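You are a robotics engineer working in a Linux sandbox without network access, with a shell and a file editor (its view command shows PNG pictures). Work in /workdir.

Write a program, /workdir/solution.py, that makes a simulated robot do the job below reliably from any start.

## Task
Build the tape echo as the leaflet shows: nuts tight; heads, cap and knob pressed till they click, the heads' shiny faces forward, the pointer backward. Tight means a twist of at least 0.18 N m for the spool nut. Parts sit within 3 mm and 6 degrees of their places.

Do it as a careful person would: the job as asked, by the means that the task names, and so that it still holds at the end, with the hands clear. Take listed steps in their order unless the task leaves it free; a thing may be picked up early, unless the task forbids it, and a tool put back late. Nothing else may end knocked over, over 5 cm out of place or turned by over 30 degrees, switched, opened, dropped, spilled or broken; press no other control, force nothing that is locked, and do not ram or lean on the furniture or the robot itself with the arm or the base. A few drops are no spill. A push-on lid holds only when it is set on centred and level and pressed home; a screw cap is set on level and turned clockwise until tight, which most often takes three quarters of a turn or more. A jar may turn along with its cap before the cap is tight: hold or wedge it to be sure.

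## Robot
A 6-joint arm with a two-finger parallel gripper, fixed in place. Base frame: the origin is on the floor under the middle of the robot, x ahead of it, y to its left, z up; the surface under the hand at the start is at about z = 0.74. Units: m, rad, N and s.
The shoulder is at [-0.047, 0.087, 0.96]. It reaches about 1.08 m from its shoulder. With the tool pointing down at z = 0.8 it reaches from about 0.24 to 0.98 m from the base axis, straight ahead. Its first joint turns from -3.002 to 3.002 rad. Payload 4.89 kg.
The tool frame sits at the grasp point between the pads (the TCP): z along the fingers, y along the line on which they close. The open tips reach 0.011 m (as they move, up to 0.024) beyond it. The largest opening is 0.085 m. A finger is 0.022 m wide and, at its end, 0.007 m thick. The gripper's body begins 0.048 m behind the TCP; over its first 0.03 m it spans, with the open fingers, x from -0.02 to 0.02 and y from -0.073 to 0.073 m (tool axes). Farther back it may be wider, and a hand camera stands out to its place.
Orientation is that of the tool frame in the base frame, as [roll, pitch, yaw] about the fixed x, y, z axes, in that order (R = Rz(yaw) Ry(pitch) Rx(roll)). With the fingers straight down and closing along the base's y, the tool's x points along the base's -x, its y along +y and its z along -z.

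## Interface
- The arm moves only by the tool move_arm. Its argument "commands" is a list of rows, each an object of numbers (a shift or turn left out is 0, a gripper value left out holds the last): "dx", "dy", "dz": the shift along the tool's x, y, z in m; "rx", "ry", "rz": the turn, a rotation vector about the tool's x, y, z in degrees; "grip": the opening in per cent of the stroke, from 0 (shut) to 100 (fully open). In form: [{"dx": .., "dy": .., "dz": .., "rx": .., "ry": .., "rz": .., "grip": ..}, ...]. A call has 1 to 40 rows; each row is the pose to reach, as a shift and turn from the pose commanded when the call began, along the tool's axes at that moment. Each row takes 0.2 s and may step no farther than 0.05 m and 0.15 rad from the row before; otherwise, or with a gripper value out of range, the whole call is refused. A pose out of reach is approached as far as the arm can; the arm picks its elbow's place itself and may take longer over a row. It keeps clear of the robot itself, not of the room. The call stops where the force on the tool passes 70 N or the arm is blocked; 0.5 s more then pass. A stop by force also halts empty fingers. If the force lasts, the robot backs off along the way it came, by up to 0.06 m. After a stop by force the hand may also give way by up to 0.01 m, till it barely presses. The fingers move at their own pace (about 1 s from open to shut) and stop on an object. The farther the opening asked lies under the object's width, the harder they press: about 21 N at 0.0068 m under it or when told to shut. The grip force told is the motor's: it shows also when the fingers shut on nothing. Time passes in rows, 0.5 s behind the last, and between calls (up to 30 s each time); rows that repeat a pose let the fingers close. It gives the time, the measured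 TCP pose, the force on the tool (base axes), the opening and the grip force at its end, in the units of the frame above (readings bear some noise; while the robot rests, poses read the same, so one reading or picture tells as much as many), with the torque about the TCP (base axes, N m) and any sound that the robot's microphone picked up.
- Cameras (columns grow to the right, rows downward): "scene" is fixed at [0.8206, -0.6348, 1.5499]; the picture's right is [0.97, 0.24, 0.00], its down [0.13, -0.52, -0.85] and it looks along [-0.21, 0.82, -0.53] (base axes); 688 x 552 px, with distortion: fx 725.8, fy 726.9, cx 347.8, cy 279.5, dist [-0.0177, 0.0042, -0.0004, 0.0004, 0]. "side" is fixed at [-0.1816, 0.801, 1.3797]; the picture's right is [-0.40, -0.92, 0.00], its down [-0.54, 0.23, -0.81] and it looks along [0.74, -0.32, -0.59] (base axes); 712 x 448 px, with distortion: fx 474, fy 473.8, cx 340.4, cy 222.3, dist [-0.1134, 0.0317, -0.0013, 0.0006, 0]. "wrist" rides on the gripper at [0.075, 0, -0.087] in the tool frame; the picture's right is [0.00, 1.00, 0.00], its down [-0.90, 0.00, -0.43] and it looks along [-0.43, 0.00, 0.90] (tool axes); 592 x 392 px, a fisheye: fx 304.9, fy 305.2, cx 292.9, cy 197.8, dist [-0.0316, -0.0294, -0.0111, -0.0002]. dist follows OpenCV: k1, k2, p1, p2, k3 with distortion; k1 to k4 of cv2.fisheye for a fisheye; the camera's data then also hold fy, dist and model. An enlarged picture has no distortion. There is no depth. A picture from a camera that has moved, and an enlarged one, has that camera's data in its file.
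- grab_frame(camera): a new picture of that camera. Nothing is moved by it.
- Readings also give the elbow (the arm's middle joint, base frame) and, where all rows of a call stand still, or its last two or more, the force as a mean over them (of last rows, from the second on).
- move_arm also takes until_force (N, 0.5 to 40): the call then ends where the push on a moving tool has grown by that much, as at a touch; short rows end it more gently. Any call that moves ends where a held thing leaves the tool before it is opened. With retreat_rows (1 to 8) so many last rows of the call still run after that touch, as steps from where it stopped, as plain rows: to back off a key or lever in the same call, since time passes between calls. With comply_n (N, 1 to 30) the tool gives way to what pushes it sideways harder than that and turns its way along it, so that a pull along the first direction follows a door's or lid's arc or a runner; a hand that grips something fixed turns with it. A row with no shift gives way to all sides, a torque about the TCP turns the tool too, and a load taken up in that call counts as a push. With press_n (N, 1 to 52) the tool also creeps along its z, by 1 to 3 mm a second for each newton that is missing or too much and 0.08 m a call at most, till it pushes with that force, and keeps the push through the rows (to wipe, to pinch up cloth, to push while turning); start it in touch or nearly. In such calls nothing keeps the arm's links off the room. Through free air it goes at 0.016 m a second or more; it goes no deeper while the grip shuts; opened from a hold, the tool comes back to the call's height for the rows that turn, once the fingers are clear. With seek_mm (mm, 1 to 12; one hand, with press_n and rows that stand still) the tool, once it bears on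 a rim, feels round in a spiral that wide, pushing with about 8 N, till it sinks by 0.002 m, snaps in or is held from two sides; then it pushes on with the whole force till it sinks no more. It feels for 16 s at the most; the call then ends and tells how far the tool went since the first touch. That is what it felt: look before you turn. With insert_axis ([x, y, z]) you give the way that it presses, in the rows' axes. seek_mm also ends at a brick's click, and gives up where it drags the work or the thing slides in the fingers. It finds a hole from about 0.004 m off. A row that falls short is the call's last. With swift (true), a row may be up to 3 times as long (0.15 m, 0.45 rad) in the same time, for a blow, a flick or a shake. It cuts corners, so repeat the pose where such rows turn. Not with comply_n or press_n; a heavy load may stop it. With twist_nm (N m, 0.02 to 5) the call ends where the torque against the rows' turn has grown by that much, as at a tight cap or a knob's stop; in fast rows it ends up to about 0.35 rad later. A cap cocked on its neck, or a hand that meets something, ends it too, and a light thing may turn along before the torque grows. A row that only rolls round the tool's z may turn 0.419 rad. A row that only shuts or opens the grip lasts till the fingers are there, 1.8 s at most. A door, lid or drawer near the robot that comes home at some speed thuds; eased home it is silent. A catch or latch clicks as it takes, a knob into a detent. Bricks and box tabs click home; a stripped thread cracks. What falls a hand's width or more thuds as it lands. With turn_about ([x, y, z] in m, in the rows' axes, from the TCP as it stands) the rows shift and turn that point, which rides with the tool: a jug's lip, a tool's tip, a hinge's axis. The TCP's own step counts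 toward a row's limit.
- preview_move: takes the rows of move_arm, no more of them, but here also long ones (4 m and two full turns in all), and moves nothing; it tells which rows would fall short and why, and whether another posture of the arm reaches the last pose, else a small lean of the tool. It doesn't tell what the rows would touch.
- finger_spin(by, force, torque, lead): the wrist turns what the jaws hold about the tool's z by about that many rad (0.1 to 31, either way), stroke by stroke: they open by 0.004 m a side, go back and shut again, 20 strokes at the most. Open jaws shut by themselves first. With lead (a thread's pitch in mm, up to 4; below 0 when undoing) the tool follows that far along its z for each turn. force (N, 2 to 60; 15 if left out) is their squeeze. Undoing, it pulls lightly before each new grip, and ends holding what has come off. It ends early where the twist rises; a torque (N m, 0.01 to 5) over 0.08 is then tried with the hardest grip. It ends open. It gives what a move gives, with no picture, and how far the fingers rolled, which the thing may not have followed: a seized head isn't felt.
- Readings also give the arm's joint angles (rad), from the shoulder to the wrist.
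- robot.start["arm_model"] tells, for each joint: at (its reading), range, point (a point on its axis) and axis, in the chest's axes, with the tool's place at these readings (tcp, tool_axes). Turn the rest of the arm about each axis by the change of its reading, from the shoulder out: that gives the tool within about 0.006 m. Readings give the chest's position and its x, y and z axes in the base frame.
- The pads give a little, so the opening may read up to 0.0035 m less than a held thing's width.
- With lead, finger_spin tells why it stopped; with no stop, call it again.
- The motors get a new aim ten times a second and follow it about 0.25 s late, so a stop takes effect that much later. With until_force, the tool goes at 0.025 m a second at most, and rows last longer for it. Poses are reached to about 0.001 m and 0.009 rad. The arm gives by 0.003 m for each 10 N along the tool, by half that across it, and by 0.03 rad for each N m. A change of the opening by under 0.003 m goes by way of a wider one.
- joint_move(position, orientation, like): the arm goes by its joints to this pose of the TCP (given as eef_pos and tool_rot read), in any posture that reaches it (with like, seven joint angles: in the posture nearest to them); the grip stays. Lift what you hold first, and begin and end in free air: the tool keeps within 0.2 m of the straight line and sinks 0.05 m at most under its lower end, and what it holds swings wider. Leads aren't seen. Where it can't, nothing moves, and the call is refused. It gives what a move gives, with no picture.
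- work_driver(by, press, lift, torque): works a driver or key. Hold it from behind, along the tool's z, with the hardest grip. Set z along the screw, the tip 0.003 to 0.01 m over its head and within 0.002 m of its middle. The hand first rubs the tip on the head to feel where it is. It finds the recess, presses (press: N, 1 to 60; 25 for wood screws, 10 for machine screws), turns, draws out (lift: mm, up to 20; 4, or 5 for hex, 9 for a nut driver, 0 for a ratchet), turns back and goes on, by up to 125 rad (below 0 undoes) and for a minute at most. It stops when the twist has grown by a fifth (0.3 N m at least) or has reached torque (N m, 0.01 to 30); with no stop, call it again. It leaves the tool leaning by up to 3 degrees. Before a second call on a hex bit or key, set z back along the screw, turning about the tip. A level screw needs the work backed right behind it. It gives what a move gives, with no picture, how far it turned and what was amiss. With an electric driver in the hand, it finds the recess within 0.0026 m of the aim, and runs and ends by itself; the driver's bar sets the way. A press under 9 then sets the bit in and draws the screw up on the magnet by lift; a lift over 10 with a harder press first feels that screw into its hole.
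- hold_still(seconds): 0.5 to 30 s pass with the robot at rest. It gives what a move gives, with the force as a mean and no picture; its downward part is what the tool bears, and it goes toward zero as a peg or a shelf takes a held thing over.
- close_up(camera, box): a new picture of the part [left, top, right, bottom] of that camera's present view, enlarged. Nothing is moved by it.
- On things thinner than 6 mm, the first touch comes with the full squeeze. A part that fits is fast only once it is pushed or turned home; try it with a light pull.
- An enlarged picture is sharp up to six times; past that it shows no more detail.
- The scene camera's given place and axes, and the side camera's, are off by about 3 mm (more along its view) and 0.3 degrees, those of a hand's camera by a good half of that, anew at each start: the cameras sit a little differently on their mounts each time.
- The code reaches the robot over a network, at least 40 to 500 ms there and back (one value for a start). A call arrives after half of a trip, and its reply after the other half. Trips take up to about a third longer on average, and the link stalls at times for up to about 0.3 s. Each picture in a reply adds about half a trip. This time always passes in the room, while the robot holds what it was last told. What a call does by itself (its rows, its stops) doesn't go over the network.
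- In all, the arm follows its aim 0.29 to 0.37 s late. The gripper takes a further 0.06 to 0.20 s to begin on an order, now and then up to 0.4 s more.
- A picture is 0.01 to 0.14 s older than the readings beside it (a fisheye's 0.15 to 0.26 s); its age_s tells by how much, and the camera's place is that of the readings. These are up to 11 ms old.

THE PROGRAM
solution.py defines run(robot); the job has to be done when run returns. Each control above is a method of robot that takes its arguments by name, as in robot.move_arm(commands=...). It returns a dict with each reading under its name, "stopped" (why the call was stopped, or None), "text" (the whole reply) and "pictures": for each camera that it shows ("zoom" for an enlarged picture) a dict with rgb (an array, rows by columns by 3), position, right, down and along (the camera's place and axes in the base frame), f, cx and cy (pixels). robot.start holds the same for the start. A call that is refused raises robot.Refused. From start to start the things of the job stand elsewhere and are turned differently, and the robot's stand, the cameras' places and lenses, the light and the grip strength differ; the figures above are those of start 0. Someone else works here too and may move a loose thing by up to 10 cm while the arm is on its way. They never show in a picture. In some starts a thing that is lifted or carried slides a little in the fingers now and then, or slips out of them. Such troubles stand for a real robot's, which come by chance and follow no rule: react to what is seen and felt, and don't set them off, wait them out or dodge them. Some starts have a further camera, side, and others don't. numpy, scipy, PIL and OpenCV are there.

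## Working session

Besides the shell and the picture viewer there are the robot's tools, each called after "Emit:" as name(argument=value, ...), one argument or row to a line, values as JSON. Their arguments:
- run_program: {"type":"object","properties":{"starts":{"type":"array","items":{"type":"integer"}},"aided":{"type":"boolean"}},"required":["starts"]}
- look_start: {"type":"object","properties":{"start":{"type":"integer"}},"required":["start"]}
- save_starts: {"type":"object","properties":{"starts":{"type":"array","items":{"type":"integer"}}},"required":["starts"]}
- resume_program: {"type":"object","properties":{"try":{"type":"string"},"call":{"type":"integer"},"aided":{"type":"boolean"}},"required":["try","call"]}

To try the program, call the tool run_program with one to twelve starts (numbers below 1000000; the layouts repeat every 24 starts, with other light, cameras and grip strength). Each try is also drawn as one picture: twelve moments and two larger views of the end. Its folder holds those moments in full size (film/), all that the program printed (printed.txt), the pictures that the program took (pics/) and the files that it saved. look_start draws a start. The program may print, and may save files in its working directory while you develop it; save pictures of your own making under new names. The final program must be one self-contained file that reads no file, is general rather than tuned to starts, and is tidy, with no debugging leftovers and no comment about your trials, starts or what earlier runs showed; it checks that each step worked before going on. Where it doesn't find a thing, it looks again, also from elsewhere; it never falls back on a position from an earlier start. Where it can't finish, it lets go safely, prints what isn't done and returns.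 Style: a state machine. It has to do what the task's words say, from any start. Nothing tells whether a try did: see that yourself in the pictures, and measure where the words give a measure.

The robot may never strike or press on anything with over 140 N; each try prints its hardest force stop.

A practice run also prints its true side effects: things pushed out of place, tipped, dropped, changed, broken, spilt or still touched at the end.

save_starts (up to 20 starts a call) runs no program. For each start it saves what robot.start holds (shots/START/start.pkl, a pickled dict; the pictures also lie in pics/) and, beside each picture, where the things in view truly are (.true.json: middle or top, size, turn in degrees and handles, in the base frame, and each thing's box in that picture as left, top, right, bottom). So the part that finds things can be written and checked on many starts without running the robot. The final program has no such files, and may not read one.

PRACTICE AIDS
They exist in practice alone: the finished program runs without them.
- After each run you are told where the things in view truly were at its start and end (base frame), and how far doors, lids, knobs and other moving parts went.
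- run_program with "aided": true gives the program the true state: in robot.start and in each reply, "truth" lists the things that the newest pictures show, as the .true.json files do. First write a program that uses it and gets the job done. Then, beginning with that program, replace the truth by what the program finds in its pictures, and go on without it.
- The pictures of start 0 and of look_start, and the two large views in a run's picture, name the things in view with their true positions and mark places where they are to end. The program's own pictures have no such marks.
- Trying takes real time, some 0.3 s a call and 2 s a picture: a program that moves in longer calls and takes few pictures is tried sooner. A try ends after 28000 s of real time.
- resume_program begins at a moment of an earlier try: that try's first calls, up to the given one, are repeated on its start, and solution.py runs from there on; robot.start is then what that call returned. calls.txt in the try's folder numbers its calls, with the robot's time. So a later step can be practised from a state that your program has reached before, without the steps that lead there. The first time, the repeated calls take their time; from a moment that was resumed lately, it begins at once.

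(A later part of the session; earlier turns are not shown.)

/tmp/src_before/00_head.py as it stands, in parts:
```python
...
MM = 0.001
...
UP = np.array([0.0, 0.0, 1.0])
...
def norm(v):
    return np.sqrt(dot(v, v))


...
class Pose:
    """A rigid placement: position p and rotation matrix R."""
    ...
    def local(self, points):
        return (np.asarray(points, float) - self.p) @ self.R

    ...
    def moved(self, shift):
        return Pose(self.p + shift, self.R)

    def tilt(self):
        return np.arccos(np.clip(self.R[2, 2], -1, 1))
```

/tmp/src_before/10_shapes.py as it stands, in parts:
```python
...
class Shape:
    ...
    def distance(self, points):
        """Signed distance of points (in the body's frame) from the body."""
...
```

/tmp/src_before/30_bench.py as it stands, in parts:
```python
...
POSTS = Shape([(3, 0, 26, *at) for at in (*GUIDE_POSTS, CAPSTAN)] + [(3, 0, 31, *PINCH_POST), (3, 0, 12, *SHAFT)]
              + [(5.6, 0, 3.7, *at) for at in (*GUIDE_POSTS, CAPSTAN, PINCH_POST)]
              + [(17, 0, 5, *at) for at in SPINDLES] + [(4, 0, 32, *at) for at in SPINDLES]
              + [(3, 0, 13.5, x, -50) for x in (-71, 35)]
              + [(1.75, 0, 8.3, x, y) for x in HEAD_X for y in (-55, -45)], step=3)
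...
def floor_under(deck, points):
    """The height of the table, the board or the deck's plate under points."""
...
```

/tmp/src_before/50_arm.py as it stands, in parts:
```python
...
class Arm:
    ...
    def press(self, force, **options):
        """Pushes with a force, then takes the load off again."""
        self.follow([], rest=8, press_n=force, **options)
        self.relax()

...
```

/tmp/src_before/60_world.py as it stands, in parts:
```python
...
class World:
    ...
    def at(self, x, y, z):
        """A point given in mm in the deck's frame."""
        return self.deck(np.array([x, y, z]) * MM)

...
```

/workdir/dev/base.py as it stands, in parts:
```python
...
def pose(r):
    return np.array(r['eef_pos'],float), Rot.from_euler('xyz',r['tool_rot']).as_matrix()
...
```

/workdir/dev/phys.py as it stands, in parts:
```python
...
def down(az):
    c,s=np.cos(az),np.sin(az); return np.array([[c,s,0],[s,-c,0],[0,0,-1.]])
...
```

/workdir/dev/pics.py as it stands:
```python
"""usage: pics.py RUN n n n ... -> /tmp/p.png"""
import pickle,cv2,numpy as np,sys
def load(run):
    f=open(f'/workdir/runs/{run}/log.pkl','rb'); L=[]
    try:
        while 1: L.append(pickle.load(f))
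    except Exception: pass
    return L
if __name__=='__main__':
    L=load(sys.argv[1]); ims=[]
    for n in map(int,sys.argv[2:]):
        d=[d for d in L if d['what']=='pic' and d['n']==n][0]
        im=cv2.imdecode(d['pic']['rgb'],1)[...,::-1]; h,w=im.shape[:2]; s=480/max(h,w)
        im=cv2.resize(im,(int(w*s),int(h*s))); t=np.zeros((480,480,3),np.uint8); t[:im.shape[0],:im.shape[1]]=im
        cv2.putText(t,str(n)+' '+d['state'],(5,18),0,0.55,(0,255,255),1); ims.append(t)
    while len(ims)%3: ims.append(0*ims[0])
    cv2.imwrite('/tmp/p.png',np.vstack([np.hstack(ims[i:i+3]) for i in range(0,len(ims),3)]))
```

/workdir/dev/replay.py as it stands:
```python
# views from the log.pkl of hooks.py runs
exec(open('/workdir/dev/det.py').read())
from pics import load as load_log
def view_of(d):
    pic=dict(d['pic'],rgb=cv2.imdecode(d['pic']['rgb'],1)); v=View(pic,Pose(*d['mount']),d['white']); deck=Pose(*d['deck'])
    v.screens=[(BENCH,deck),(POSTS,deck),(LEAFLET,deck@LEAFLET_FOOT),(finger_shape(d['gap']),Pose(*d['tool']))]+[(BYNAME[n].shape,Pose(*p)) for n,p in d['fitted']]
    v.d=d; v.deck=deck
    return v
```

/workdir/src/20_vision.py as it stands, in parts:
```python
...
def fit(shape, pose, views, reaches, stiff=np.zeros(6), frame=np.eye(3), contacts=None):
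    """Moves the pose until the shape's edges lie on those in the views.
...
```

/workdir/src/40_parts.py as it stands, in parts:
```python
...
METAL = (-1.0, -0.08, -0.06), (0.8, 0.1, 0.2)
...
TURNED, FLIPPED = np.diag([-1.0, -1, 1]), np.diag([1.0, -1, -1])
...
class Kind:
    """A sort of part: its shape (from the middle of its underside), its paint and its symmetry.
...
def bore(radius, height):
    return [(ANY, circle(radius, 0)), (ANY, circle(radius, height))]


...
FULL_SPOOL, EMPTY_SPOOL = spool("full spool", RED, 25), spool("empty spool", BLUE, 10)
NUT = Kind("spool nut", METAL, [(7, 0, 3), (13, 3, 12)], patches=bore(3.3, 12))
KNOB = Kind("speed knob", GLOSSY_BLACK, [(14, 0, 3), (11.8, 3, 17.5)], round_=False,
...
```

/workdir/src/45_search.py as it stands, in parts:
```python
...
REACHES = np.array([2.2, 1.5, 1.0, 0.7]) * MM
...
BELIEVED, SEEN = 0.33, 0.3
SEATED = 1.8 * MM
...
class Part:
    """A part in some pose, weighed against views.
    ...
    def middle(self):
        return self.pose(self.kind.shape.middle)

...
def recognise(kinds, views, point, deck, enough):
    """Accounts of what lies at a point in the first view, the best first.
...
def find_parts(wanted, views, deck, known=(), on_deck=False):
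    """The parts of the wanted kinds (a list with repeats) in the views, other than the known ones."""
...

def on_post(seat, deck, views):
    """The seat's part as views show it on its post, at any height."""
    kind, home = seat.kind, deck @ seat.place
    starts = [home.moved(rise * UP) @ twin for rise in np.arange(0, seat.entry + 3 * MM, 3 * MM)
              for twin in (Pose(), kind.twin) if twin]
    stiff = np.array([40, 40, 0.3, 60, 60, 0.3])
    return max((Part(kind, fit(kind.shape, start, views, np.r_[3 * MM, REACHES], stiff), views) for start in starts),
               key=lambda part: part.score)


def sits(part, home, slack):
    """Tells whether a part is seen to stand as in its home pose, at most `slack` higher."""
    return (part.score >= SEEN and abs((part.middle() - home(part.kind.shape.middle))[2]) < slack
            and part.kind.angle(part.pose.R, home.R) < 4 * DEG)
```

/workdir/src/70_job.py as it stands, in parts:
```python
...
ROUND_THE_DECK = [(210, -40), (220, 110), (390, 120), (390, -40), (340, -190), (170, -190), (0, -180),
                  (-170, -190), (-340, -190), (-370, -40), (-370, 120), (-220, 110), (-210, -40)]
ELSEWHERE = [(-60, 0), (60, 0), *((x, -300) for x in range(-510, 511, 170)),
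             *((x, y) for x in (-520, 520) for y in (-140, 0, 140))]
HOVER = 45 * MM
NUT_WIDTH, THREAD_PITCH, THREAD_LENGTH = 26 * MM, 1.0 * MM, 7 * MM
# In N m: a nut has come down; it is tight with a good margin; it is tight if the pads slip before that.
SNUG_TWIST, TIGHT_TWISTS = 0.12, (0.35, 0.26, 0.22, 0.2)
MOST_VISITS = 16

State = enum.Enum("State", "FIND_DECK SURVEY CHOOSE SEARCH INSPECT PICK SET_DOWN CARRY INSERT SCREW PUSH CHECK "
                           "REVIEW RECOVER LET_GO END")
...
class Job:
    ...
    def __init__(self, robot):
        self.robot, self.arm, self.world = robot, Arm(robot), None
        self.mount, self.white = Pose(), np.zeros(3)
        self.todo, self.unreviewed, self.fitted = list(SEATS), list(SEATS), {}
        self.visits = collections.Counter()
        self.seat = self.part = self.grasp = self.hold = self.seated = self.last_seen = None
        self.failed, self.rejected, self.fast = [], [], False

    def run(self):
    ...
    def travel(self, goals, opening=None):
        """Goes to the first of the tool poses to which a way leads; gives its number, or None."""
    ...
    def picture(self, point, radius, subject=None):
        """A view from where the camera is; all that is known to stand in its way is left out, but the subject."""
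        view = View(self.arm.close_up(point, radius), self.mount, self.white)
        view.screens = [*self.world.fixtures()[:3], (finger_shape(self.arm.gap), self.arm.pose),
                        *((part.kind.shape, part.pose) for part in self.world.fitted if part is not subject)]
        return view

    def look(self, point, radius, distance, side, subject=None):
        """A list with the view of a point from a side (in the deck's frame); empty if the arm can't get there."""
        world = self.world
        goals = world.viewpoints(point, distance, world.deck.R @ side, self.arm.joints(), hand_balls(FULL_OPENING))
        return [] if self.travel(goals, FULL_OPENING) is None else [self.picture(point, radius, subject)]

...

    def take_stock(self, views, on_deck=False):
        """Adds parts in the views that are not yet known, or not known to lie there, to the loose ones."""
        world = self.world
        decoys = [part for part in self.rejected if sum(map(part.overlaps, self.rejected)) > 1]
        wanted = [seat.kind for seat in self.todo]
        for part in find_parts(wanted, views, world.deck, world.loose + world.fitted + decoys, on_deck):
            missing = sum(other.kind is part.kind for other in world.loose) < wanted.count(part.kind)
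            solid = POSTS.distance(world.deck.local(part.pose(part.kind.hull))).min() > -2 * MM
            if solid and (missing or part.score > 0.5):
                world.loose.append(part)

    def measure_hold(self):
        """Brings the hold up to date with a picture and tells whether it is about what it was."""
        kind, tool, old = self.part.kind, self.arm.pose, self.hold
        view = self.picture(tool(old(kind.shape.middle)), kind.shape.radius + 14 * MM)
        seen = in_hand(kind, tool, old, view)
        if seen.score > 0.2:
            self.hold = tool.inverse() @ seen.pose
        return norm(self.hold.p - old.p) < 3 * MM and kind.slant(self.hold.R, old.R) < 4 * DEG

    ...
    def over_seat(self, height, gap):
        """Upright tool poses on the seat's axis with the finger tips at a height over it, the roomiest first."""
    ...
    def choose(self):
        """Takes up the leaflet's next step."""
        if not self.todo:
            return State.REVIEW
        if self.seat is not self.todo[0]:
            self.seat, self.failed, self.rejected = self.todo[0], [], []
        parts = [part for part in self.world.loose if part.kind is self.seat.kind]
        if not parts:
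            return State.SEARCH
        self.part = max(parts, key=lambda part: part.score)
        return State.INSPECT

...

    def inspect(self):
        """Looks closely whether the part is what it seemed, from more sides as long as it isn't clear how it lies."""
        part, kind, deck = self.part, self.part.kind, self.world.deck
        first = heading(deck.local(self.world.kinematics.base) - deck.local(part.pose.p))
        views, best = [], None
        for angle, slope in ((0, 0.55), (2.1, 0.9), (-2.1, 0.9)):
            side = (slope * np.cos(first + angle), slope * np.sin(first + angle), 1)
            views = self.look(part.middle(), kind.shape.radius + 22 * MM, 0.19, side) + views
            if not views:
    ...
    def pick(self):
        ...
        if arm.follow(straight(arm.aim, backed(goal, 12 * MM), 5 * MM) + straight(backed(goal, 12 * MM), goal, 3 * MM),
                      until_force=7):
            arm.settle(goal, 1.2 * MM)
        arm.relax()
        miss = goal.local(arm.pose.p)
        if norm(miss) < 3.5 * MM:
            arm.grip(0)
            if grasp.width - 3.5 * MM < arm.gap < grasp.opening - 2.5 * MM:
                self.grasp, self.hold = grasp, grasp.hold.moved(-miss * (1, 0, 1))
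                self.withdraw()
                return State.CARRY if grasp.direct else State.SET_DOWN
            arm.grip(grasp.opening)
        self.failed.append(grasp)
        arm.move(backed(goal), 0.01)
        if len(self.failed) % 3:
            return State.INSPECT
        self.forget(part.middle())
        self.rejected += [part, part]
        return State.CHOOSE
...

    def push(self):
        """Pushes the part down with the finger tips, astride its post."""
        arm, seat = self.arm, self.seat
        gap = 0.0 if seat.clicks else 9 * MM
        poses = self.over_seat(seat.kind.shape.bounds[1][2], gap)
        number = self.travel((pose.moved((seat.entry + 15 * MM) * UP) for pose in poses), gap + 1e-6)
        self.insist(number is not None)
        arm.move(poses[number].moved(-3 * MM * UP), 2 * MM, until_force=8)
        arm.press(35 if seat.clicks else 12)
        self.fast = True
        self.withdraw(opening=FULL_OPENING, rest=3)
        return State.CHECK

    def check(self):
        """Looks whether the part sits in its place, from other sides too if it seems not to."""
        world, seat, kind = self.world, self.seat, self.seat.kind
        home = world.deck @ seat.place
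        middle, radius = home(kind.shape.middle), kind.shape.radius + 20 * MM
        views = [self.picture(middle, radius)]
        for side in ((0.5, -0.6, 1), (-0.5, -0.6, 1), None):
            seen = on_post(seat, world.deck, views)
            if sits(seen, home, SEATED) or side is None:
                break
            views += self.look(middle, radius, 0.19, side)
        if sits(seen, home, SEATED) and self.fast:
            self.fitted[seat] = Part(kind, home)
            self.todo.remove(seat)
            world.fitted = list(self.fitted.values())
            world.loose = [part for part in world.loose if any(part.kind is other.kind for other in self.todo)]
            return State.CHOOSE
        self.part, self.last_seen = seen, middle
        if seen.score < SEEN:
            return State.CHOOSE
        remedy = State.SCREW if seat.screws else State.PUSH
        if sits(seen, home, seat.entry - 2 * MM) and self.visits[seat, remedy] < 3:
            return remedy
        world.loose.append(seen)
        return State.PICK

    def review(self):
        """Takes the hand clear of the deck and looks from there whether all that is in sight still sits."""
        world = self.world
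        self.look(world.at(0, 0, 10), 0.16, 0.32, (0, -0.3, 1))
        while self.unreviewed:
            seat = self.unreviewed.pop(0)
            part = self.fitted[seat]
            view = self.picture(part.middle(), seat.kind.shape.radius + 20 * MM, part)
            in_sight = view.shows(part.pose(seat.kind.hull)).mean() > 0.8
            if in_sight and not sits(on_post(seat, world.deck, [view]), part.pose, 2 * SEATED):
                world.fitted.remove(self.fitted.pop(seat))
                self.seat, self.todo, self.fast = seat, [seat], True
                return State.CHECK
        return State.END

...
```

View /tmp/p.png

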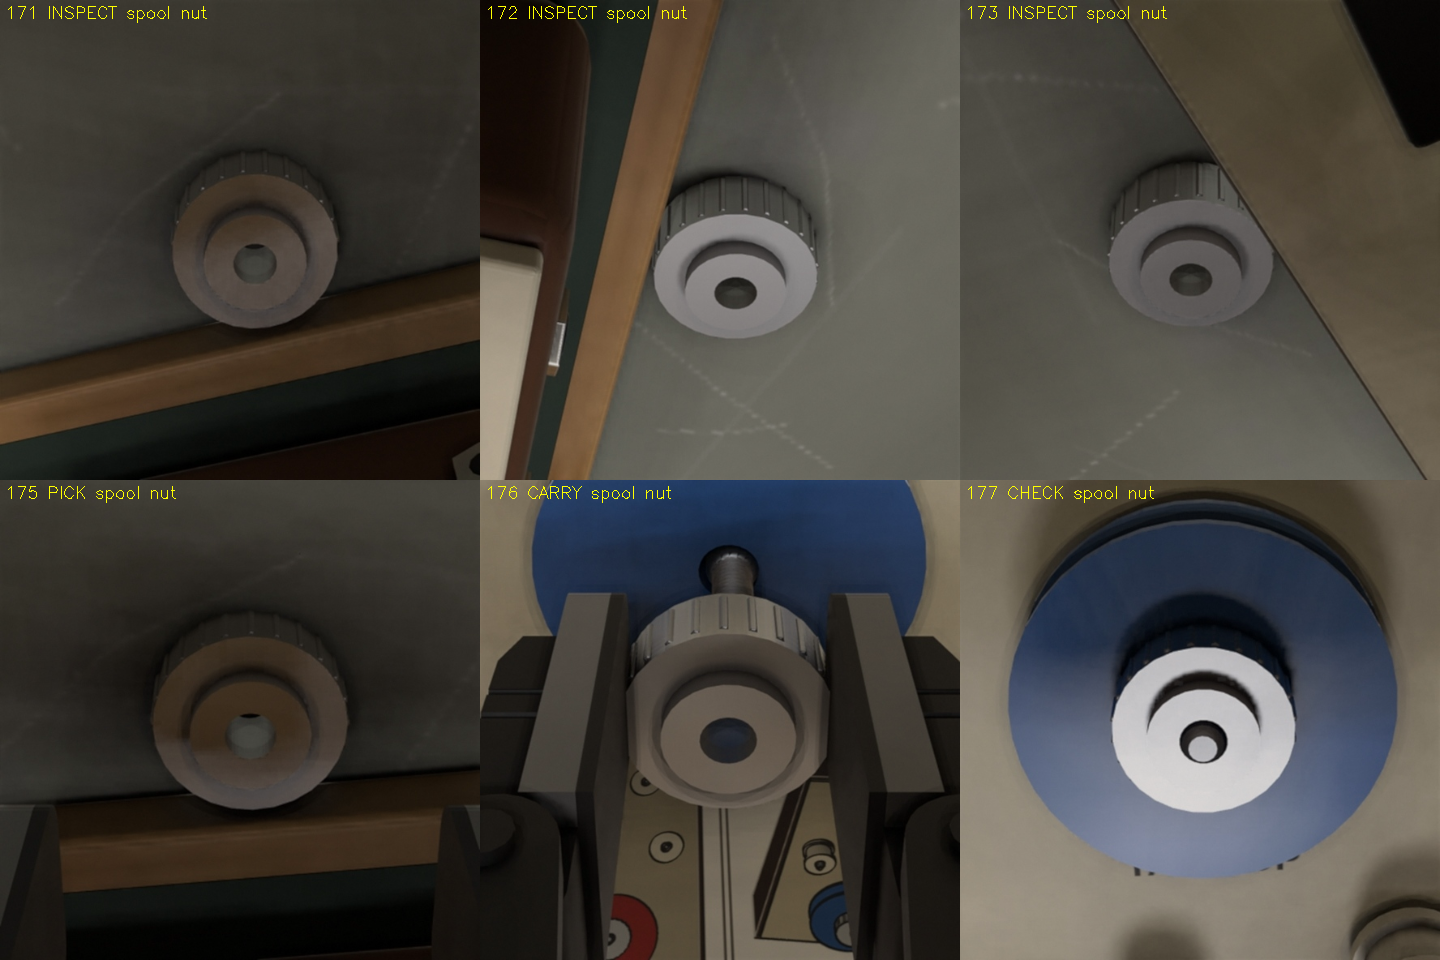

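```bash
cd /workdir; grep -n "calibrated" runs/020*/log.txt; grep -nE "^[A-Z]|on_post|in_hand" runs/020_start5/log.txt | awk '/^[0-9]*:REVIEW/{f=1} f' | cut -c1-150; for s in 14 23 12; do echo $s; grep -E "^REVIEW|on_post" runs/020_start$s/log.txt | awk '/^REVIEW/{f=1} f' | sed -E 's/ w [0-9.]+//; s/yaw [-0-9.]+ \|//; s/true.*//; s/   on_post //' | tr '\n' ';'; echo; done; grep -n "found guide roller" runs/020_start5/log.txt | tail -1
```

```text
runs/020_start12/log.txt:14:   calibrated [0.6047 0.5043 0.8017] -45.11964571769151 [-1.2, -0.8, -0.5] [-0.1, 1.8, 2.4] [0.97, 0.9, 0.9, 0.92, 0.94, 0.91]
runs/020_start14/log.txt:14:   calibrated [0.7464 0.4343 0.8011] -45.06216405142716 [0.7, -0.7, 1.7] [0.8, -1.7, -0.5] [0.96, 0.87, 0.91, 0.91, 0.95, 0.89]
runs/020_start23/log.txt:14:   calibrated [0.7454 0.4346 0.8018] -44.9026046963219 [0.6, -2.5, 4.9] [1.7, -3.1, -3.0] [0.95, 0.83, 0.9, 0.92, 0.95, 0.9]
runs/020_start5/log.txt:14:   calibrated [0.6057 0.5056 0.8015] -45.065751340734245 [-1.1, 0.5, 1.6] [1.0, 1.1, 0.7] [0.94, 0.9, 0.86, 0.92, 0.87, 0.92]
1440:REVIEW speed knob [real 4531 s, robot 2326 s]
1447:   on_post head cover sc 0.48 w 0.438 at [-18.0, -50.0, 23.5] tilt 0.0 yaw 0.4 | err [-0.4, 0.0, 9.0] true tilt 0 yaw 0
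1448:CHECK head cover [real 4546 s, robot 2329 s]
1450:   on_post head cover sc 0.51 w 0.465 at [-18.0, -49.9, 23.5] tilt 0.0 yaw 0.3 | err [-0.4, 0.1, 9.0] true tilt 0 yaw 0
1453:   on_post head cover sc 0.51 w 0.480 at [-18.0, -49.9, 16.3] tilt 0.0 yaw 0.4 | err [-0.3, 0.1, 1.8] true tilt 0 yaw 0
1456:   on_post head cover sc 0.50 w 0.478 at [-18.0, -49.9, 16.1] tilt 0.0 yaw -0.0 | err [-0.3, 0.1, 1.6] true tilt 0 yaw 0
1457:PUSH head cover [real 4565 s, robot 2339 s]
1463:CHECK head cover [real 4592 s, robot 2356 s]
1465:   on_post head cover sc 0.64 w 0.590 at [-18.0, -49.9, 13.3] tilt 0.0 yaw -0.2 | err [-0.3, 1.1, -1.2] true tilt 0 yaw 0
1466:CHOOSE head cover [real 4595 s, robot 2356 s]
1467:REVIEW head cover [real 4595 s, robot 2356 s]
1471:   on_post guide roller sc 0.63 w 0.432 at [-98.0, -64.0, 10.9] tilt 0.1 yaw -0.1 | err [0.2, 0.8, -1.6] true tilt 0 yaw 149
1473:   on_post guide roller sc 0.50 w 0.347 at [-112.0, -12.0, 12.1] tilt 0.0 yaw -0.0 | err [0.1, 0.4, -0.4] true tilt 0 yaw -82
1475:   on_post guide roller sc 0.86 w 0.600 at [112.1, -12.0, 16.8] tilt 0.1 yaw 0.0 | err [-0.7, -0.2, 4.3] true tilt 0 yaw 121
1476:CHECK guide roller [real 4610 s, robot 2360 s]
1478:   on_post guide roller sc 0.85 w 0.599 at [112.1, -12.0, 16.8] tilt 0.1 yaw 0.0 | err [-0.7, -0.2, 4.3] true tilt 0 yaw 121
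1481:   on_post guide roller sc 0.59 w 0.415 at [112.1, -12.0, 16.1] tilt 0.2 yaw -0.0 | err [-0.6, -0.3, 3.6] true tilt 0 yaw 121
1484:   on_post guide roller sc 0.66 w 0.462 at [112.1, -12.0, 14.5] tilt 0.3 yaw -0.1 | err [-0.6, -0.3, 2.0] true tilt 0 yaw 121
1485:PUSH guide roller [real 4631 s, robot 2372 s]
1491:CHECK guide roller [real 4662 s, robot 2390 s]
1493:   on_post guide roller sc 0.76 w 0.528 at [112.0, -12.0, 16.6] tilt 0.1 yaw -0.0 | err [-0.6, -0.2, 4.1] true tilt 0 yaw 121
1496:   on_post guide roller sc 0.53 w 0.375 at [112.0, -12.0, 16.6] tilt 0.0 yaw -0.0 | err [-0.7, -0.2, 4.1] true tilt 0 yaw 121
1499:   on_post guide roller sc 0.63 w 0.443 at [112.1, -11.9, 14.7] tilt 0.2 yaw 0.1 | err [-0.5, -0.1, 2.2] true tilt 0 yaw 121
1500:PUSH guide roller [real 4684 s, robot 2400 s]
1506:CHECK guide roller [real 4715 s, robot 2419 s]
1508:   on_post guide roller sc 0.78 w 0.538 at [112.0, -11.9, 15.5] tilt 0.1 yaw 0.0 | err [0.3, -0.1, 3.0] true tilt 0 yaw 121
1511:   on_post guide roller sc 0.57 w 0.400 at [112.1, -11.9, 14.1] tilt 0.3 yaw -0.0 | err [0.5, -0.1, 1.6] true tilt 0 yaw 121
1514:   on_post guide roller sc 0.67 w 0.468 at [112.1, -11.9, 14.4] tilt 0.3 yaw 0.1 | err [0.5, -0.1, 1.9] true tilt 0 yaw 121
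1515:PUSH guide roller [real 4734 s, robot 2428 s]
1521:CHECK guide roller [real 4769 s, robot 2446 s]
1523:   on_post guide roller sc 0.76 w 0.532 at [112.0, -12.0, 16.9] tilt 0.1 yaw 0.0 | err [-0.6, -0.2, 4.4] true tilt 0 yaw 121
1526:   on_post guide roller sc 0.50 w 0.353 at [112.1, -12.0, 15.8] tilt 0.1 yaw -0.0 | err [-0.6, -0.2, 3.3] true tilt 0 yaw 121
1529:   on_post guide roller sc 0.61 w 0.428 at [112.1, -11.9, 14.6] tilt 0.2 yaw -0.0 | err [-0.6, -0.2, 2.1] true tilt 0 yaw 121
1530:PICK guide roller [real 4790 s, robot 2456 s]
1540:CARRY guide roller [real 4821 s, robot 2475 s]
1543:   in_hand guide roller sc 0.51 w 0.346 at [111.2, -12.2, 51.8] tilt 0.1 yaw 0.1 | err [0.6, 0.2, 0.3] true tilt 0 yaw 123
1545:INSERT guide roller [real 4827 s, robot 2476 s]
1551:CHECK guide roller [real 4853 s, robot 2489 s]
1553:   on_post guide roller sc 0.80 w 0.553 at [112.0, -11.9, 13.8] tilt 0.2 yaw -0.0 | err [0.4, -0.1, 1.3] true tilt 0 yaw 123
1554:LET_GO guide roller [real 4856 s, robot 2489 s]
14
REVIEW speed knob [real 2082 s, robot 1069 s];head cover sc 0.84 at [-18.0, -50.0, 13.1] tilt 0.0  err [0.3, 0.8, -1.9] ;guide roller sc 0.85 at [-98.0, -63.9, 12.6] tilt 0.2  err [1.0, 0.6, -0.4] ;guide roller sc 0.68 at [-112.0, -12.0, 13.2] tilt 0.1  err [-0.2, 0.2, 0.3] ;guide roller sc 0.86 at [112.0, -11.9, 14.0] tilt 0.1  err [0.1, 0.6, 1.1] ;capstan sleeve sc 0.76 at [66.0, -22.0, 16.0] tilt 0.1  err [-0.5, 0.1, 2.0] ;roller cap sc 0.74 at [66.0, -47.0, 28.4] tilt 0.1  err [-0.2, -0.6, -1.5] ;spool nut sc 0.66 at [-77.9, 46.0, 26.3] tilt 0.1  err [-0.0, -0.0, 0.4] ;spool nut sc 0.73 at [78.0, 46.1, 25.9] tilt 0.1  err [0.1, -0.3, -0.0] ;speed knob sc 0.87 at [0.0, 50.1, 14.6] tilt 0.1  err [-0.1, -0.3, 0.7] ;
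23
REVIEW speed knob [real 1897 s, robot 1008 s];head cover sc 0.83 at [-18.0, -50.1, 12.8] tilt 0.0  err [0.3, -0.2, -1.5] ;guide roller sc 0.79 at [-98.0, -64.1, 10.8] tilt 0.2  err [-0.2, 0.3, -1.4] ;guide roller sc 0.86 at [-111.9, -12.0, 13.3] tilt 0.1  err [-0.3, -0.9, 1.1] ;guide roller sc 0.85 at [112.0, -12.0, 12.2] tilt 0.1  err [0.3, 0.0, -0.0] ;capstan sleeve sc 0.84 at [65.9, -22.0, 11.9] tilt 0.2  err [0.6, -0.6, -1.3] ;roller cap sc 0.85 at [66.0, -47.0, 27.8] tilt 0.1  err [-0.0, -0.4, -1.4] ;spool nut sc 0.73 at [-78.0, 45.9, 24.8] tilt 0.1  err [-0.4, 0.2, -0.4] ;spool nut sc 0.73 at [78.0, 46.0, 25.3] tilt 0.1  err [0.1, 0.0, 0.0] ;speed knob sc 0.89 at [0.0, 50.0, 12.9] tilt 0.0  err [-0.2, -0.0, -0.3] ;
12
REVIEW speed knob [real 2086 s, robot 1014 s];head cover sc 0.82 at [-18.0, -50.3, 10.6] tilt 0.1  err [0.4, -0.4, -3.7] ;guide roller sc 0.82 at [-98.0, -64.1, 12.9] tilt 0.1  err [0.1, -0.4, 0.6] ;guide roller sc 0.85 at [-112.0, -12.1, 12.5] tilt 0.1  err [0.1, -0.8, 0.2] ;guide roller sc 0.68 at [112.0, -12.0, 14.4] tilt 0.1  err [0.2, -0.5, 2.2] ;capstan sleeve sc 0.59 at [66.0, -22.0, 15.5] tilt 0.0  err [-0.3, 0.0, 2.2] ;roller cap sc 0.79 at [66.0, -47.0, 28.3] tilt 0.1  err [-0.1, -0.7, -1.0] ;spool nut sc 0.70 at [-77.9, 46.0, 24.2] tilt 0.1  err [0.3, -1.0, -1.1] ;spool nut sc 0.67 at [78.1, 46.0, 24.9] tilt 0.1  err [0.3, -0.6, -0.3] ;speed knob sc 0.85 at [0.1, 50.0, 12.5] tilt 0.1  err [0.2, -0.5, -0.7] ;
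500:   found guide roller sc 0.76 w 0.477 at [223.2, 83.6, -39.0] tilt 90.0 yaw 86.2 | err [0.6, -0.4, 0.5] true tilt 90 yaw -179
```

```bash
cd /workdir; sed -n 1457,1462p runs/020_start5/log.txt | cut -c1-170;  sed -n 1485,1490p runs/020_start5/log.txt | cut -c1-170; cat > /tmp/nut.py <<'E'
exec(open('/workdir/dev/replay.py').read())
L=load_log('020_start5'); P={d['n']:d for d in L if d['what']=='pic'}
for ns in ([171],[172],[173],[171,172,173],[193],[198]):
    vs=[view_of(P[n]) for n in ns]; deck=vs[0].deck; t=min([t for t in vs[0].d['truth'] if t['name']=='spool nut'],key=lambda t:norm(vs[0].d['point']-t['centre']))
    s=''
    for r,h,H,R in ((7,3,12,13),(7.6,3,12,13),(8,3,12,13),(8,3,12.5,13),(8,3.5,12.5,13),(8,2.5,12,13),(8,3,12,12.8)):
        k=Kind('n',METAL,[(r,0,h),(R,h,H)],patches=bore(3.3,H))
        F=recognise([k],vs,np.array(t['centre']),deck,0.3)
        up=max([(f.weight,f.score) for f in F if f.pose.tilt()<.3],default=(0,0)); dn=max([(f.weight,f.score) for f in F if f.pose.tilt()>3],default=(0,0))
        s+='  [%.2f %.2f|%.2f %.2f]'%(*up,*dn)
    print(ns,t['tilt'],s)
E
python3 /tmp/nut.py
```

```text
PUSH head cover [real 4565 s, robot 2339 s]
    2344.8 move_ comma=10 -> [-17.6, -49.9, 80.6] F [-0.18, 0.21, 0.07] Tz -0.02 gap 8.5 g 0.1 q6 1.01 
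    2349.0 move_ comma=16 until=8 -> [-17.6, -50.0, 52.6] F [-0.3, -0.2, 1.2] Tz 0.02 gap 8.5 g 0.1 q6 1.01 stopped in row 16: the force on the tool changed by as much as
    2351.4 move_ comma=8 press=12 -> [-17.6, -49.9, 52.3] F [-2.18, -1.16, 11.53] Tz -0.01 gap 8.5 g 0.0 q6 1.01 
    2352.3 move_ comma=1 -> [-17.6, -50.4, 52.5] F [2.0, 1.6, 5.1] Tz -0.01 gap 8.5 g 0.0 q6 1.01 
    2355.9 move_ comma=9 -> [-18.3, -51.0, 99.7] F [0.2, 0.07, -0.1] Tz -0.05 gap 85.1 g 0.1 q6 1.01 
PUSH guide roller [real 4631 s, robot 2372 s]
    2377.8 move_ comma=9 -> [110.4, -12.7, 84.0] F [-0.23, 0.02, -0.03] Tz 0.0 gap 8.6 g 0.1 q6 0.50 
    2382.8 move_ comma=21 until=8 -> [111.9, -11.6, 45.7] F [0.3, -2.0, 5.9] Tz -0.01 gap 8.6 g 0.1 q6 0.50 
    2385.1 move_ comma=8 press=12 -> [111.9, -11.6, 45.6] F [-0.36, -1.24, 10.77] Tz 0.0 gap 8.6 g 0.3 q6 0.50 
    2386.1 move_ comma=1 -> [111.9, -11.5, 45.6] F [-1.8, -1.6, 6.6] Tz 0.01 gap 8.6 g 0.1 q6 0.50 
    2389.8 move_ comma=9 -> [111.3, -12.0, 92.5] F [0.02, -0.18, -0.09] Tz 0.01 gap 85.0 g 0.0 q6 0.50 
[171] 180   [0.41 0.64|0.39 0.60]  [0.41 0.64|0.46 0.70]  [0.41 0.64|0.48 0.73]  [0.39 0.61|0.47 0.72]  [0.39 0.62|0.47 0.72]  [0.39 0.61|0.47 0.71]  [0.44 0.69|0.47 0.71]
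[172] 180   [0.43 0.69|0.44 0.69]  [0.43 0.69|0.51 0.79]  [0.43 0.69|0.53 0.82]  [0.41 0.66|0.53 0.82]  [0.41 0.66|0.52 0.80]  [0.41 0.66|0.52 0.81]  [0.47 0.76|0.52 0.80]
[173] 180   [0.31 0.54|0.30 0.50]  [0.31 0.54|0.37 0.60]  [0.31 0.54|0.40 0.64]  [0.30 0.52|0.40 0.64]  [0.30 0.52|0.38 0.62]  [0.30 0.52|0.38 0.61]  [0.32 0.56|0.40 0.64]
[171, 172, 173] 180   [0.29 0.47|0.36 0.56]  [0.29 0.47|0.43 0.67]  [0.29 0.47|0.42 0.66]  [0.29 0.47|0.46 0.72]  [0.29 0.47|0.43 0.67]  [0.33 0.53|0.47 0.72]  [0.31 0.49|0.43 0.66]
[193] 180   [0.40 0.63|0.35 0.54]  [0.40 0.63|0.43 0.65]  [0.40 0.63|0.46 0.71]  [0.38 0.60|0.46 0.70]  [0.39 0.61|0.46 0.70]  [0.38 0.60|0.44 0.67]  [0.40 0.63|0.43 0.66]
[198] 0   [0.41 0.64|0.00 0.00]  [0.40 0.63|0.00 0.00]  [0.41 0.64|0.00 0.00]  [0.40 0.63|0.00 0.00]  [0.41 0.65|0.00 0.00]  [0.38 0.60|0.00 0.00]  [0.34 0.54|0.00 0.00]
```

```bash
cd /workdir; python3 - <<'E'
def sub(f,a,b):
    s=open(f).read(); assert s.count(a)==1,(f,a,s.count(a)); open(f,'w').write(s.replace(a,b))
def swap(f,start,end,new):
    s=open(f).read(); a=s.index(start); b=s.index(end,a); open(f,'w').write(s[:a]+new+s[b:])
sub('src/40_parts.py','[(7, 0, 3), (13, 3, 12)]','[(8, 0, 3), (13, 3, 12)]')
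S='src/45_search.py'
swap(S,'def on_post(','def sits(','''def on_post(seat, deck, views):
    """The seat's part as views show it on its post, at any height and either way up."""
    kind, home = seat.kind, deck @ seat.place
    upside_down = Pose(2 * kind.shape.middle * UP, FLIPPED) if seat.screws else None
    starts = [home.moved(rise * UP) @ way for rise in np.arange(0, seat.entry + 3 * MM, 3 * MM)
              for way in (Pose(), kind.twin, upside_down) if way]
    stiff = np.array([40, 40, 0.3, 60, 60, 0.3])
    return max((Part(kind, fit(kind.shape, start, views, np.r_[3 * MM, REACHES], stiff), views) for start in starts),
               key=lambda part: part.score)


''')
J='src/70_job.py'
sub(J,'MOST_VISITS = 16','MOST_VISITS = 25')
sub(J,'''HOVER = 45 * MM
''','''# For each round of a search, the two sides from which a place is seen.
SEARCH_SIDES = [((0.35, -0.1, 1), (-0.35, -0.1, 1)), ((0, -0.8, 1), (0, 0.3, 1)), ((0.7, -0.5, 1), (-0.7, -0.5, 1))]
HOVER = 45 * MM
''')
sub(J,'''self.seated = self.last_seen = None
        self.failed, self.rejected, self.fast = [], [], False
''','''self.seated = self.last_seen = self.unsearched = None
        self.failed, self.rejected = [], []
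        self.fast = self.felt = False
''')
swap(J,'    def take_stock(','    def measure_hold(','''    def missing(self, kind):
        """Tells whether fewer loose parts of a kind are known than are still needed."""
        return sum(part.kind is kind for part in self.world.loose) < sum(seat.kind is kind for seat in self.todo)

    def take_stock(self, views, on_deck=False):
        """Adds the parts in the views that aren't known to lie there to the loose ones, and gives them."""
        world, new = self.world, []
        known = world.loose + world.fitted + [part for part in self.rejected if sum(map(part.overlaps, self.rejected)) > 1]
        for part in find_parts([seat.kind for seat in self.todo], views, world.deck, known, on_deck):
            if part.middle()[2] > world.deck.p[2]:
                solid = POSTS.distance(world.deck.local(part.pose(part.kind.hull))).min() > -2 * MM
                likely = solid and part.kind is self.seat.kind if on_deck else False
            else:
                likely = self.missing(part.kind) or part.score > 0.5
            if likely:
                world.loose.append(part)
                new.append(part)
        return new

''')
swap(J,'        parts = [part for part in self.world.loose if part.kind is self.seat.kind]','    def inspect(','''        if self.missing(self.seat.kind):
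            return State.SEARCH
        self.part = max((part for part in self.world.loose if part.kind is self.seat.kind), key=lambda part: part.score)
        return State.INSPECT

    def search(self):
        """Looks for a missing part where it was last seen, then all over the bench, then from other sides."""
        world = self.world
        if self.unsearched is None:
            points = np.array([self.last_seen] + [world.at(*place, 0) for place in ROUND_THE_DECK + ELSEWHERE])
            points[:, 2] = floor_under(world.deck, points)
            self.unsearched = itertools.product(SEARCH_SIDES, points[np.argsort(norm((points - points[0])[:, :2]))])
        for sides, point in self.unsearched:
            views = [view for side in sides for view in self.look(point, 0.135, 0.34, side)]
            found = [part for part in self.take_stock(views, on_deck=True) if part.kind is self.seat.kind]
            if found:
                self.part = found[0]
                return State.INSPECT
        return State.LET_GO

''')
sub(J,'''                self.grasp, self.hold = grasp, grasp.hold.moved(-miss * (1, 0, 1))
''','''                self.grasp, self.hold = grasp, grasp.hold.moved(-miss * (1, 0, 1))
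                self.unsearched, self.felt = None, False
''')
swap(J,'    def push(self):','        number = self.travel((pose.moved((seat.entry + 15','''    def push(self):
        """Pushes the part down with the finger tips, astride its post, and feels whether it is down."""
        arm, seat = self.arm, self.seat
        gap = 0.0 if seat.clicks else min(2 * seat.kind.shape.bounds[1][1] - 6 * MM, 14 * MM)
        poses = self.over_seat(seat.kind.shape.bounds[1][2], gap)
''')
sub(J,'''        arm.press(35 if seat.clicks else 12)
        self.fast = True
''','''        arm.press(35 if seat.clicks else 12)
        self.fast = self.felt = abs(arm.pose.p[2] - poses[number].p[2]) < PUSHED_HOME
''')
sub(J,'''HOVER = 45 * MM
''','''HOVER, PUSHED_HOME = 45 * MM, 2.5 * MM
''')
sub(J,'''        views = [self.picture(middle, radius)]
        for side''','''        slack = seat.entry if self.felt else 2 * SEATED if seat.screws else SEATED
        views = [self.picture(middle, radius)]
        for side''')
s=open(J).read().replace('sits(seen, home, SEATED)','sits(seen, home, slack)'); open(J,'w').write(s)
sub(J,'''            if in_sight and not sits(on_post(seat, world.deck, [view]), part.pose, 2 * SEATED):
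                world.fitted.remove(self.fitted.pop(seat))
                self.seat, self.todo, self.fast = seat, [seat], True
''','''            if in_sight and on_post(seat, world.deck, [view]).score < SEEN:
                world.fitted.remove(self.fitted.pop(seat))
                self.seat, self.todo, self.fast, self.felt = seat, [seat], True, False
''')
sub(J,'''whether all that is in sight still sits."""''','''whether all that is in sight is still on it."""''')
E
grep -n "rejected" src/70_job.py; grep -n "size.*cap\|cap.*size" -r dev/*.py | head; python3 - <<'E'
import json,glob
for f in sorted(glob.glob('/workdir/shots/0/**/*.true.json',recursive=True))[:1]:
    print([ (t['name'],t['size'],t['foot_top_z']) for t in json.load(open(f)) if t['name'] in('roller cap','speed knob','spool nut')])
E
grep -h "CHECK roller cap" -A2 runs/020_start14/log.txt | grep picture;  grep -h "INSPECT roller cap" -A3 runs/020_start14/log.txt | grep picture; grep -h "CARRY roller cap" -A3 runs/020_start14/log.txt | grep picture
```

```text
38:        self.failed, self.rejected = [], []
117:        known = world.loose + world.fitted + [part for part in self.rejected if sum(map(part.overlaps, self.rejected)) > 1]
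205:            self.seat, self.failed, self.rejected = self.todo[0], [], []
252:            self.rejected.append(part)
297:        self.rejected += [part, part]
    picture 89
    picture 80
    picture 83
    picture 84
    picture 85
    picture 88Traceback (most recent call last):
  File "<stdin>", line 3, in <module>
TypeError: string indices must be integers, not 'str'
```

```bash
cd /workdir; python3 - <<'E'
def sub(f,a,b):
    s=open(f).read(); assert s.count(a)==1,(f,a,s.count(a)); open(f,'w').write(s.replace(a,b))
def swap(f,start,end,new):
    s=open(f).read(); a=s.index(start); b=s.index(end,a); open(f,'w').write(s[:a]+new+s[b:])
J='src/70_job.py'
swap(J,'    def search(self):','    def inspect(','''    def search(self):
        """Goes on with the search for a missing part, or begins one."""
        self.unsearched = self.unsearched or self.search_plan()
        for point, sides in self.unsearched:
            views = [view for side in sides for view in self.look(point, 0.135, 0.34, side)]
            found = [part for part in self.take_stock(views, on_deck=True) if part.kind is self.seat.kind]
            if found:
                self.part = found[0]
                return State.INSPECT
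        return State.LET_GO

''')
sub(J,'''    def missing(self, kind):''','''    def search_plan(self):
        """Yields places and sides to see them from: where the part was last seen, the whole bench, and all anew."""
        points = np.array([self.last_seen] + [self.world.at(*place, 0) for place in ROUND_THE_DECK + ELSEWHERE])
        points[:, 2] = floor_under(self.world.deck, points)
        for sides in SEARCH_SIDES:
            yield from ((points[i], sides) for i in np.argsort(norm((points - points[0])[:, :2])))
            self.rejected = []

    def missing(self, kind):''')
sub(J,'''        known = world.loose + world.fitted + [part for part in self.rejected if sum(map(part.overlaps, self.rejected)) > 1]
        for part in find_parts([seat.kind for seat in self.todo], views, world.deck, known, on_deck):
''','''        decoys = [part for part in self.rejected if sum(map(part.overlaps, self.rejected)) > 1]
        wanted = [seat.kind for seat in self.todo]
        for part in find_parts(wanted, views, world.deck, world.loose + world.fitted + decoys, on_deck):
''')
sub(J,'''                likely = solid and part.kind is self.seat.kind if on_deck else False
''','''                likely = on_deck and solid and part.kind is self.seat.kind
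''')
E
python3 dev/pics.py 020_start14 80 88 89
```

```text
(no output)
```

View /tmp/p.png

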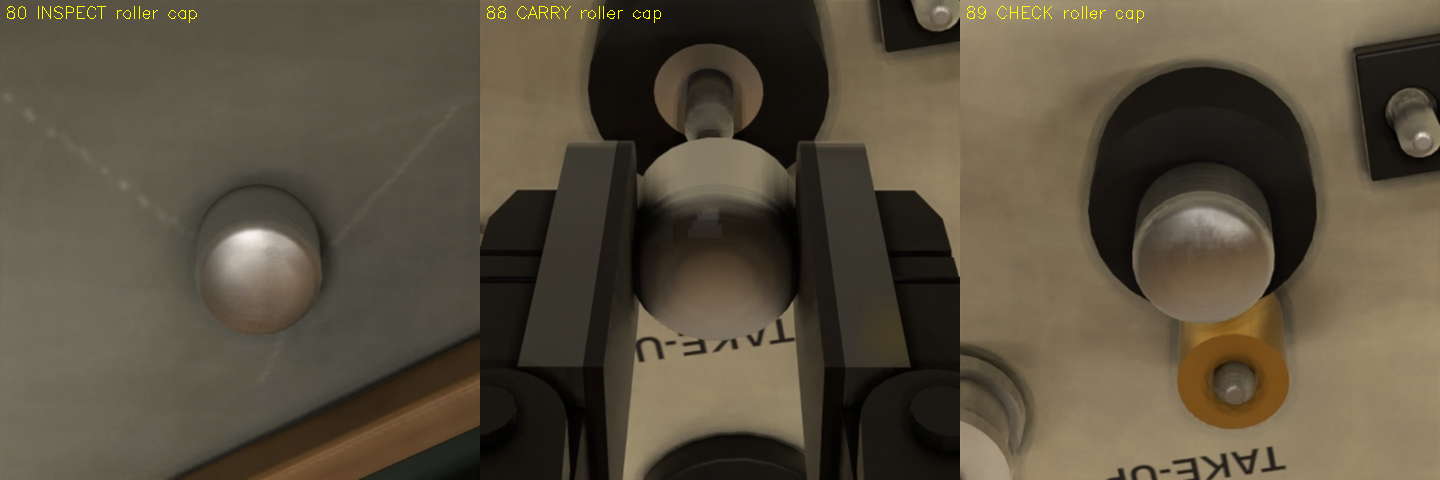

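```bash
cd /workdir; ls; wc -l src/*.py dev/*; cat dev/build.sh dev/two.sh
```

```text
dev
pics
runs
shots
solution.py
src
start0
tools_truth.py
      88 src/00_head.py
     109 src/10_shapes.py
     162 src/20_vision.py
      61 src/30_bench.py
     157 src/40_parts.py
     263 src/45_search.py
     215 src/50_arm.py
      90 src/60_world.py
     183 src/65_grasps.py
     489 src/70_job.py
      57 dev/base.py
       1 dev/build.sh
       2 dev/cal0.npy
      57 dev/cal0.py
      16 dev/close_test.py
       5 dev/data.py
       2 dev/decks.pkl
      36 dev/decks.py
      25 dev/det.py
       7 dev/draw.py
      34 dev/exp.py
      10 dev/hand_data.py
       6 dev/hand_test.py
       3 dev/hdr.py
      77 dev/hooks.py
      48 dev/kin.py
      24 dev/layouts.py
   54878 dev/letters.pkl
       5 dev/lib.py
      46 dev/meas.py
      32 dev/meas2.py
      39 dev/meas3.py
      97 dev/mock.py
       6 dev/mont.py
     667 dev/old_collect.py
      48 dev/phys.py
      17 dev/pics.py
       8 dev/plan1.py
      19 dev/plan_test.py
       0 dev/play.pkl
       0 dev/reco.pkl
       8 dev/replay.py
      13 dev/survey_test.py
       3 dev/two.sh
      24 dev/vis0.py
      22 dev/why.py
   58159 total
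cd /workdir; cat src/*.py "$@" > solution.py; python3 -c "import ast;ast.parse(open('solution.py').read())"; wc -l solution.py; date
export OMP_NUM_THREADS=1 OPENBLAS_NUM_THREADS=1; (timeout 550 python3 $1 0 > /tmp/o0 2>&1 & timeout 550 python3 $1 1 > /tmp/o1 2>&1; wait); cat /tmp/o0 /tmp/o1
python3 -c "
import cv2,numpy as np; cv2.imwrite('/tmp/o.png',np.vstack([cv2.imread('/tmp/o0.png'),cv2.imread('/tmp/o1.png')]))" 2>/dev/null
```

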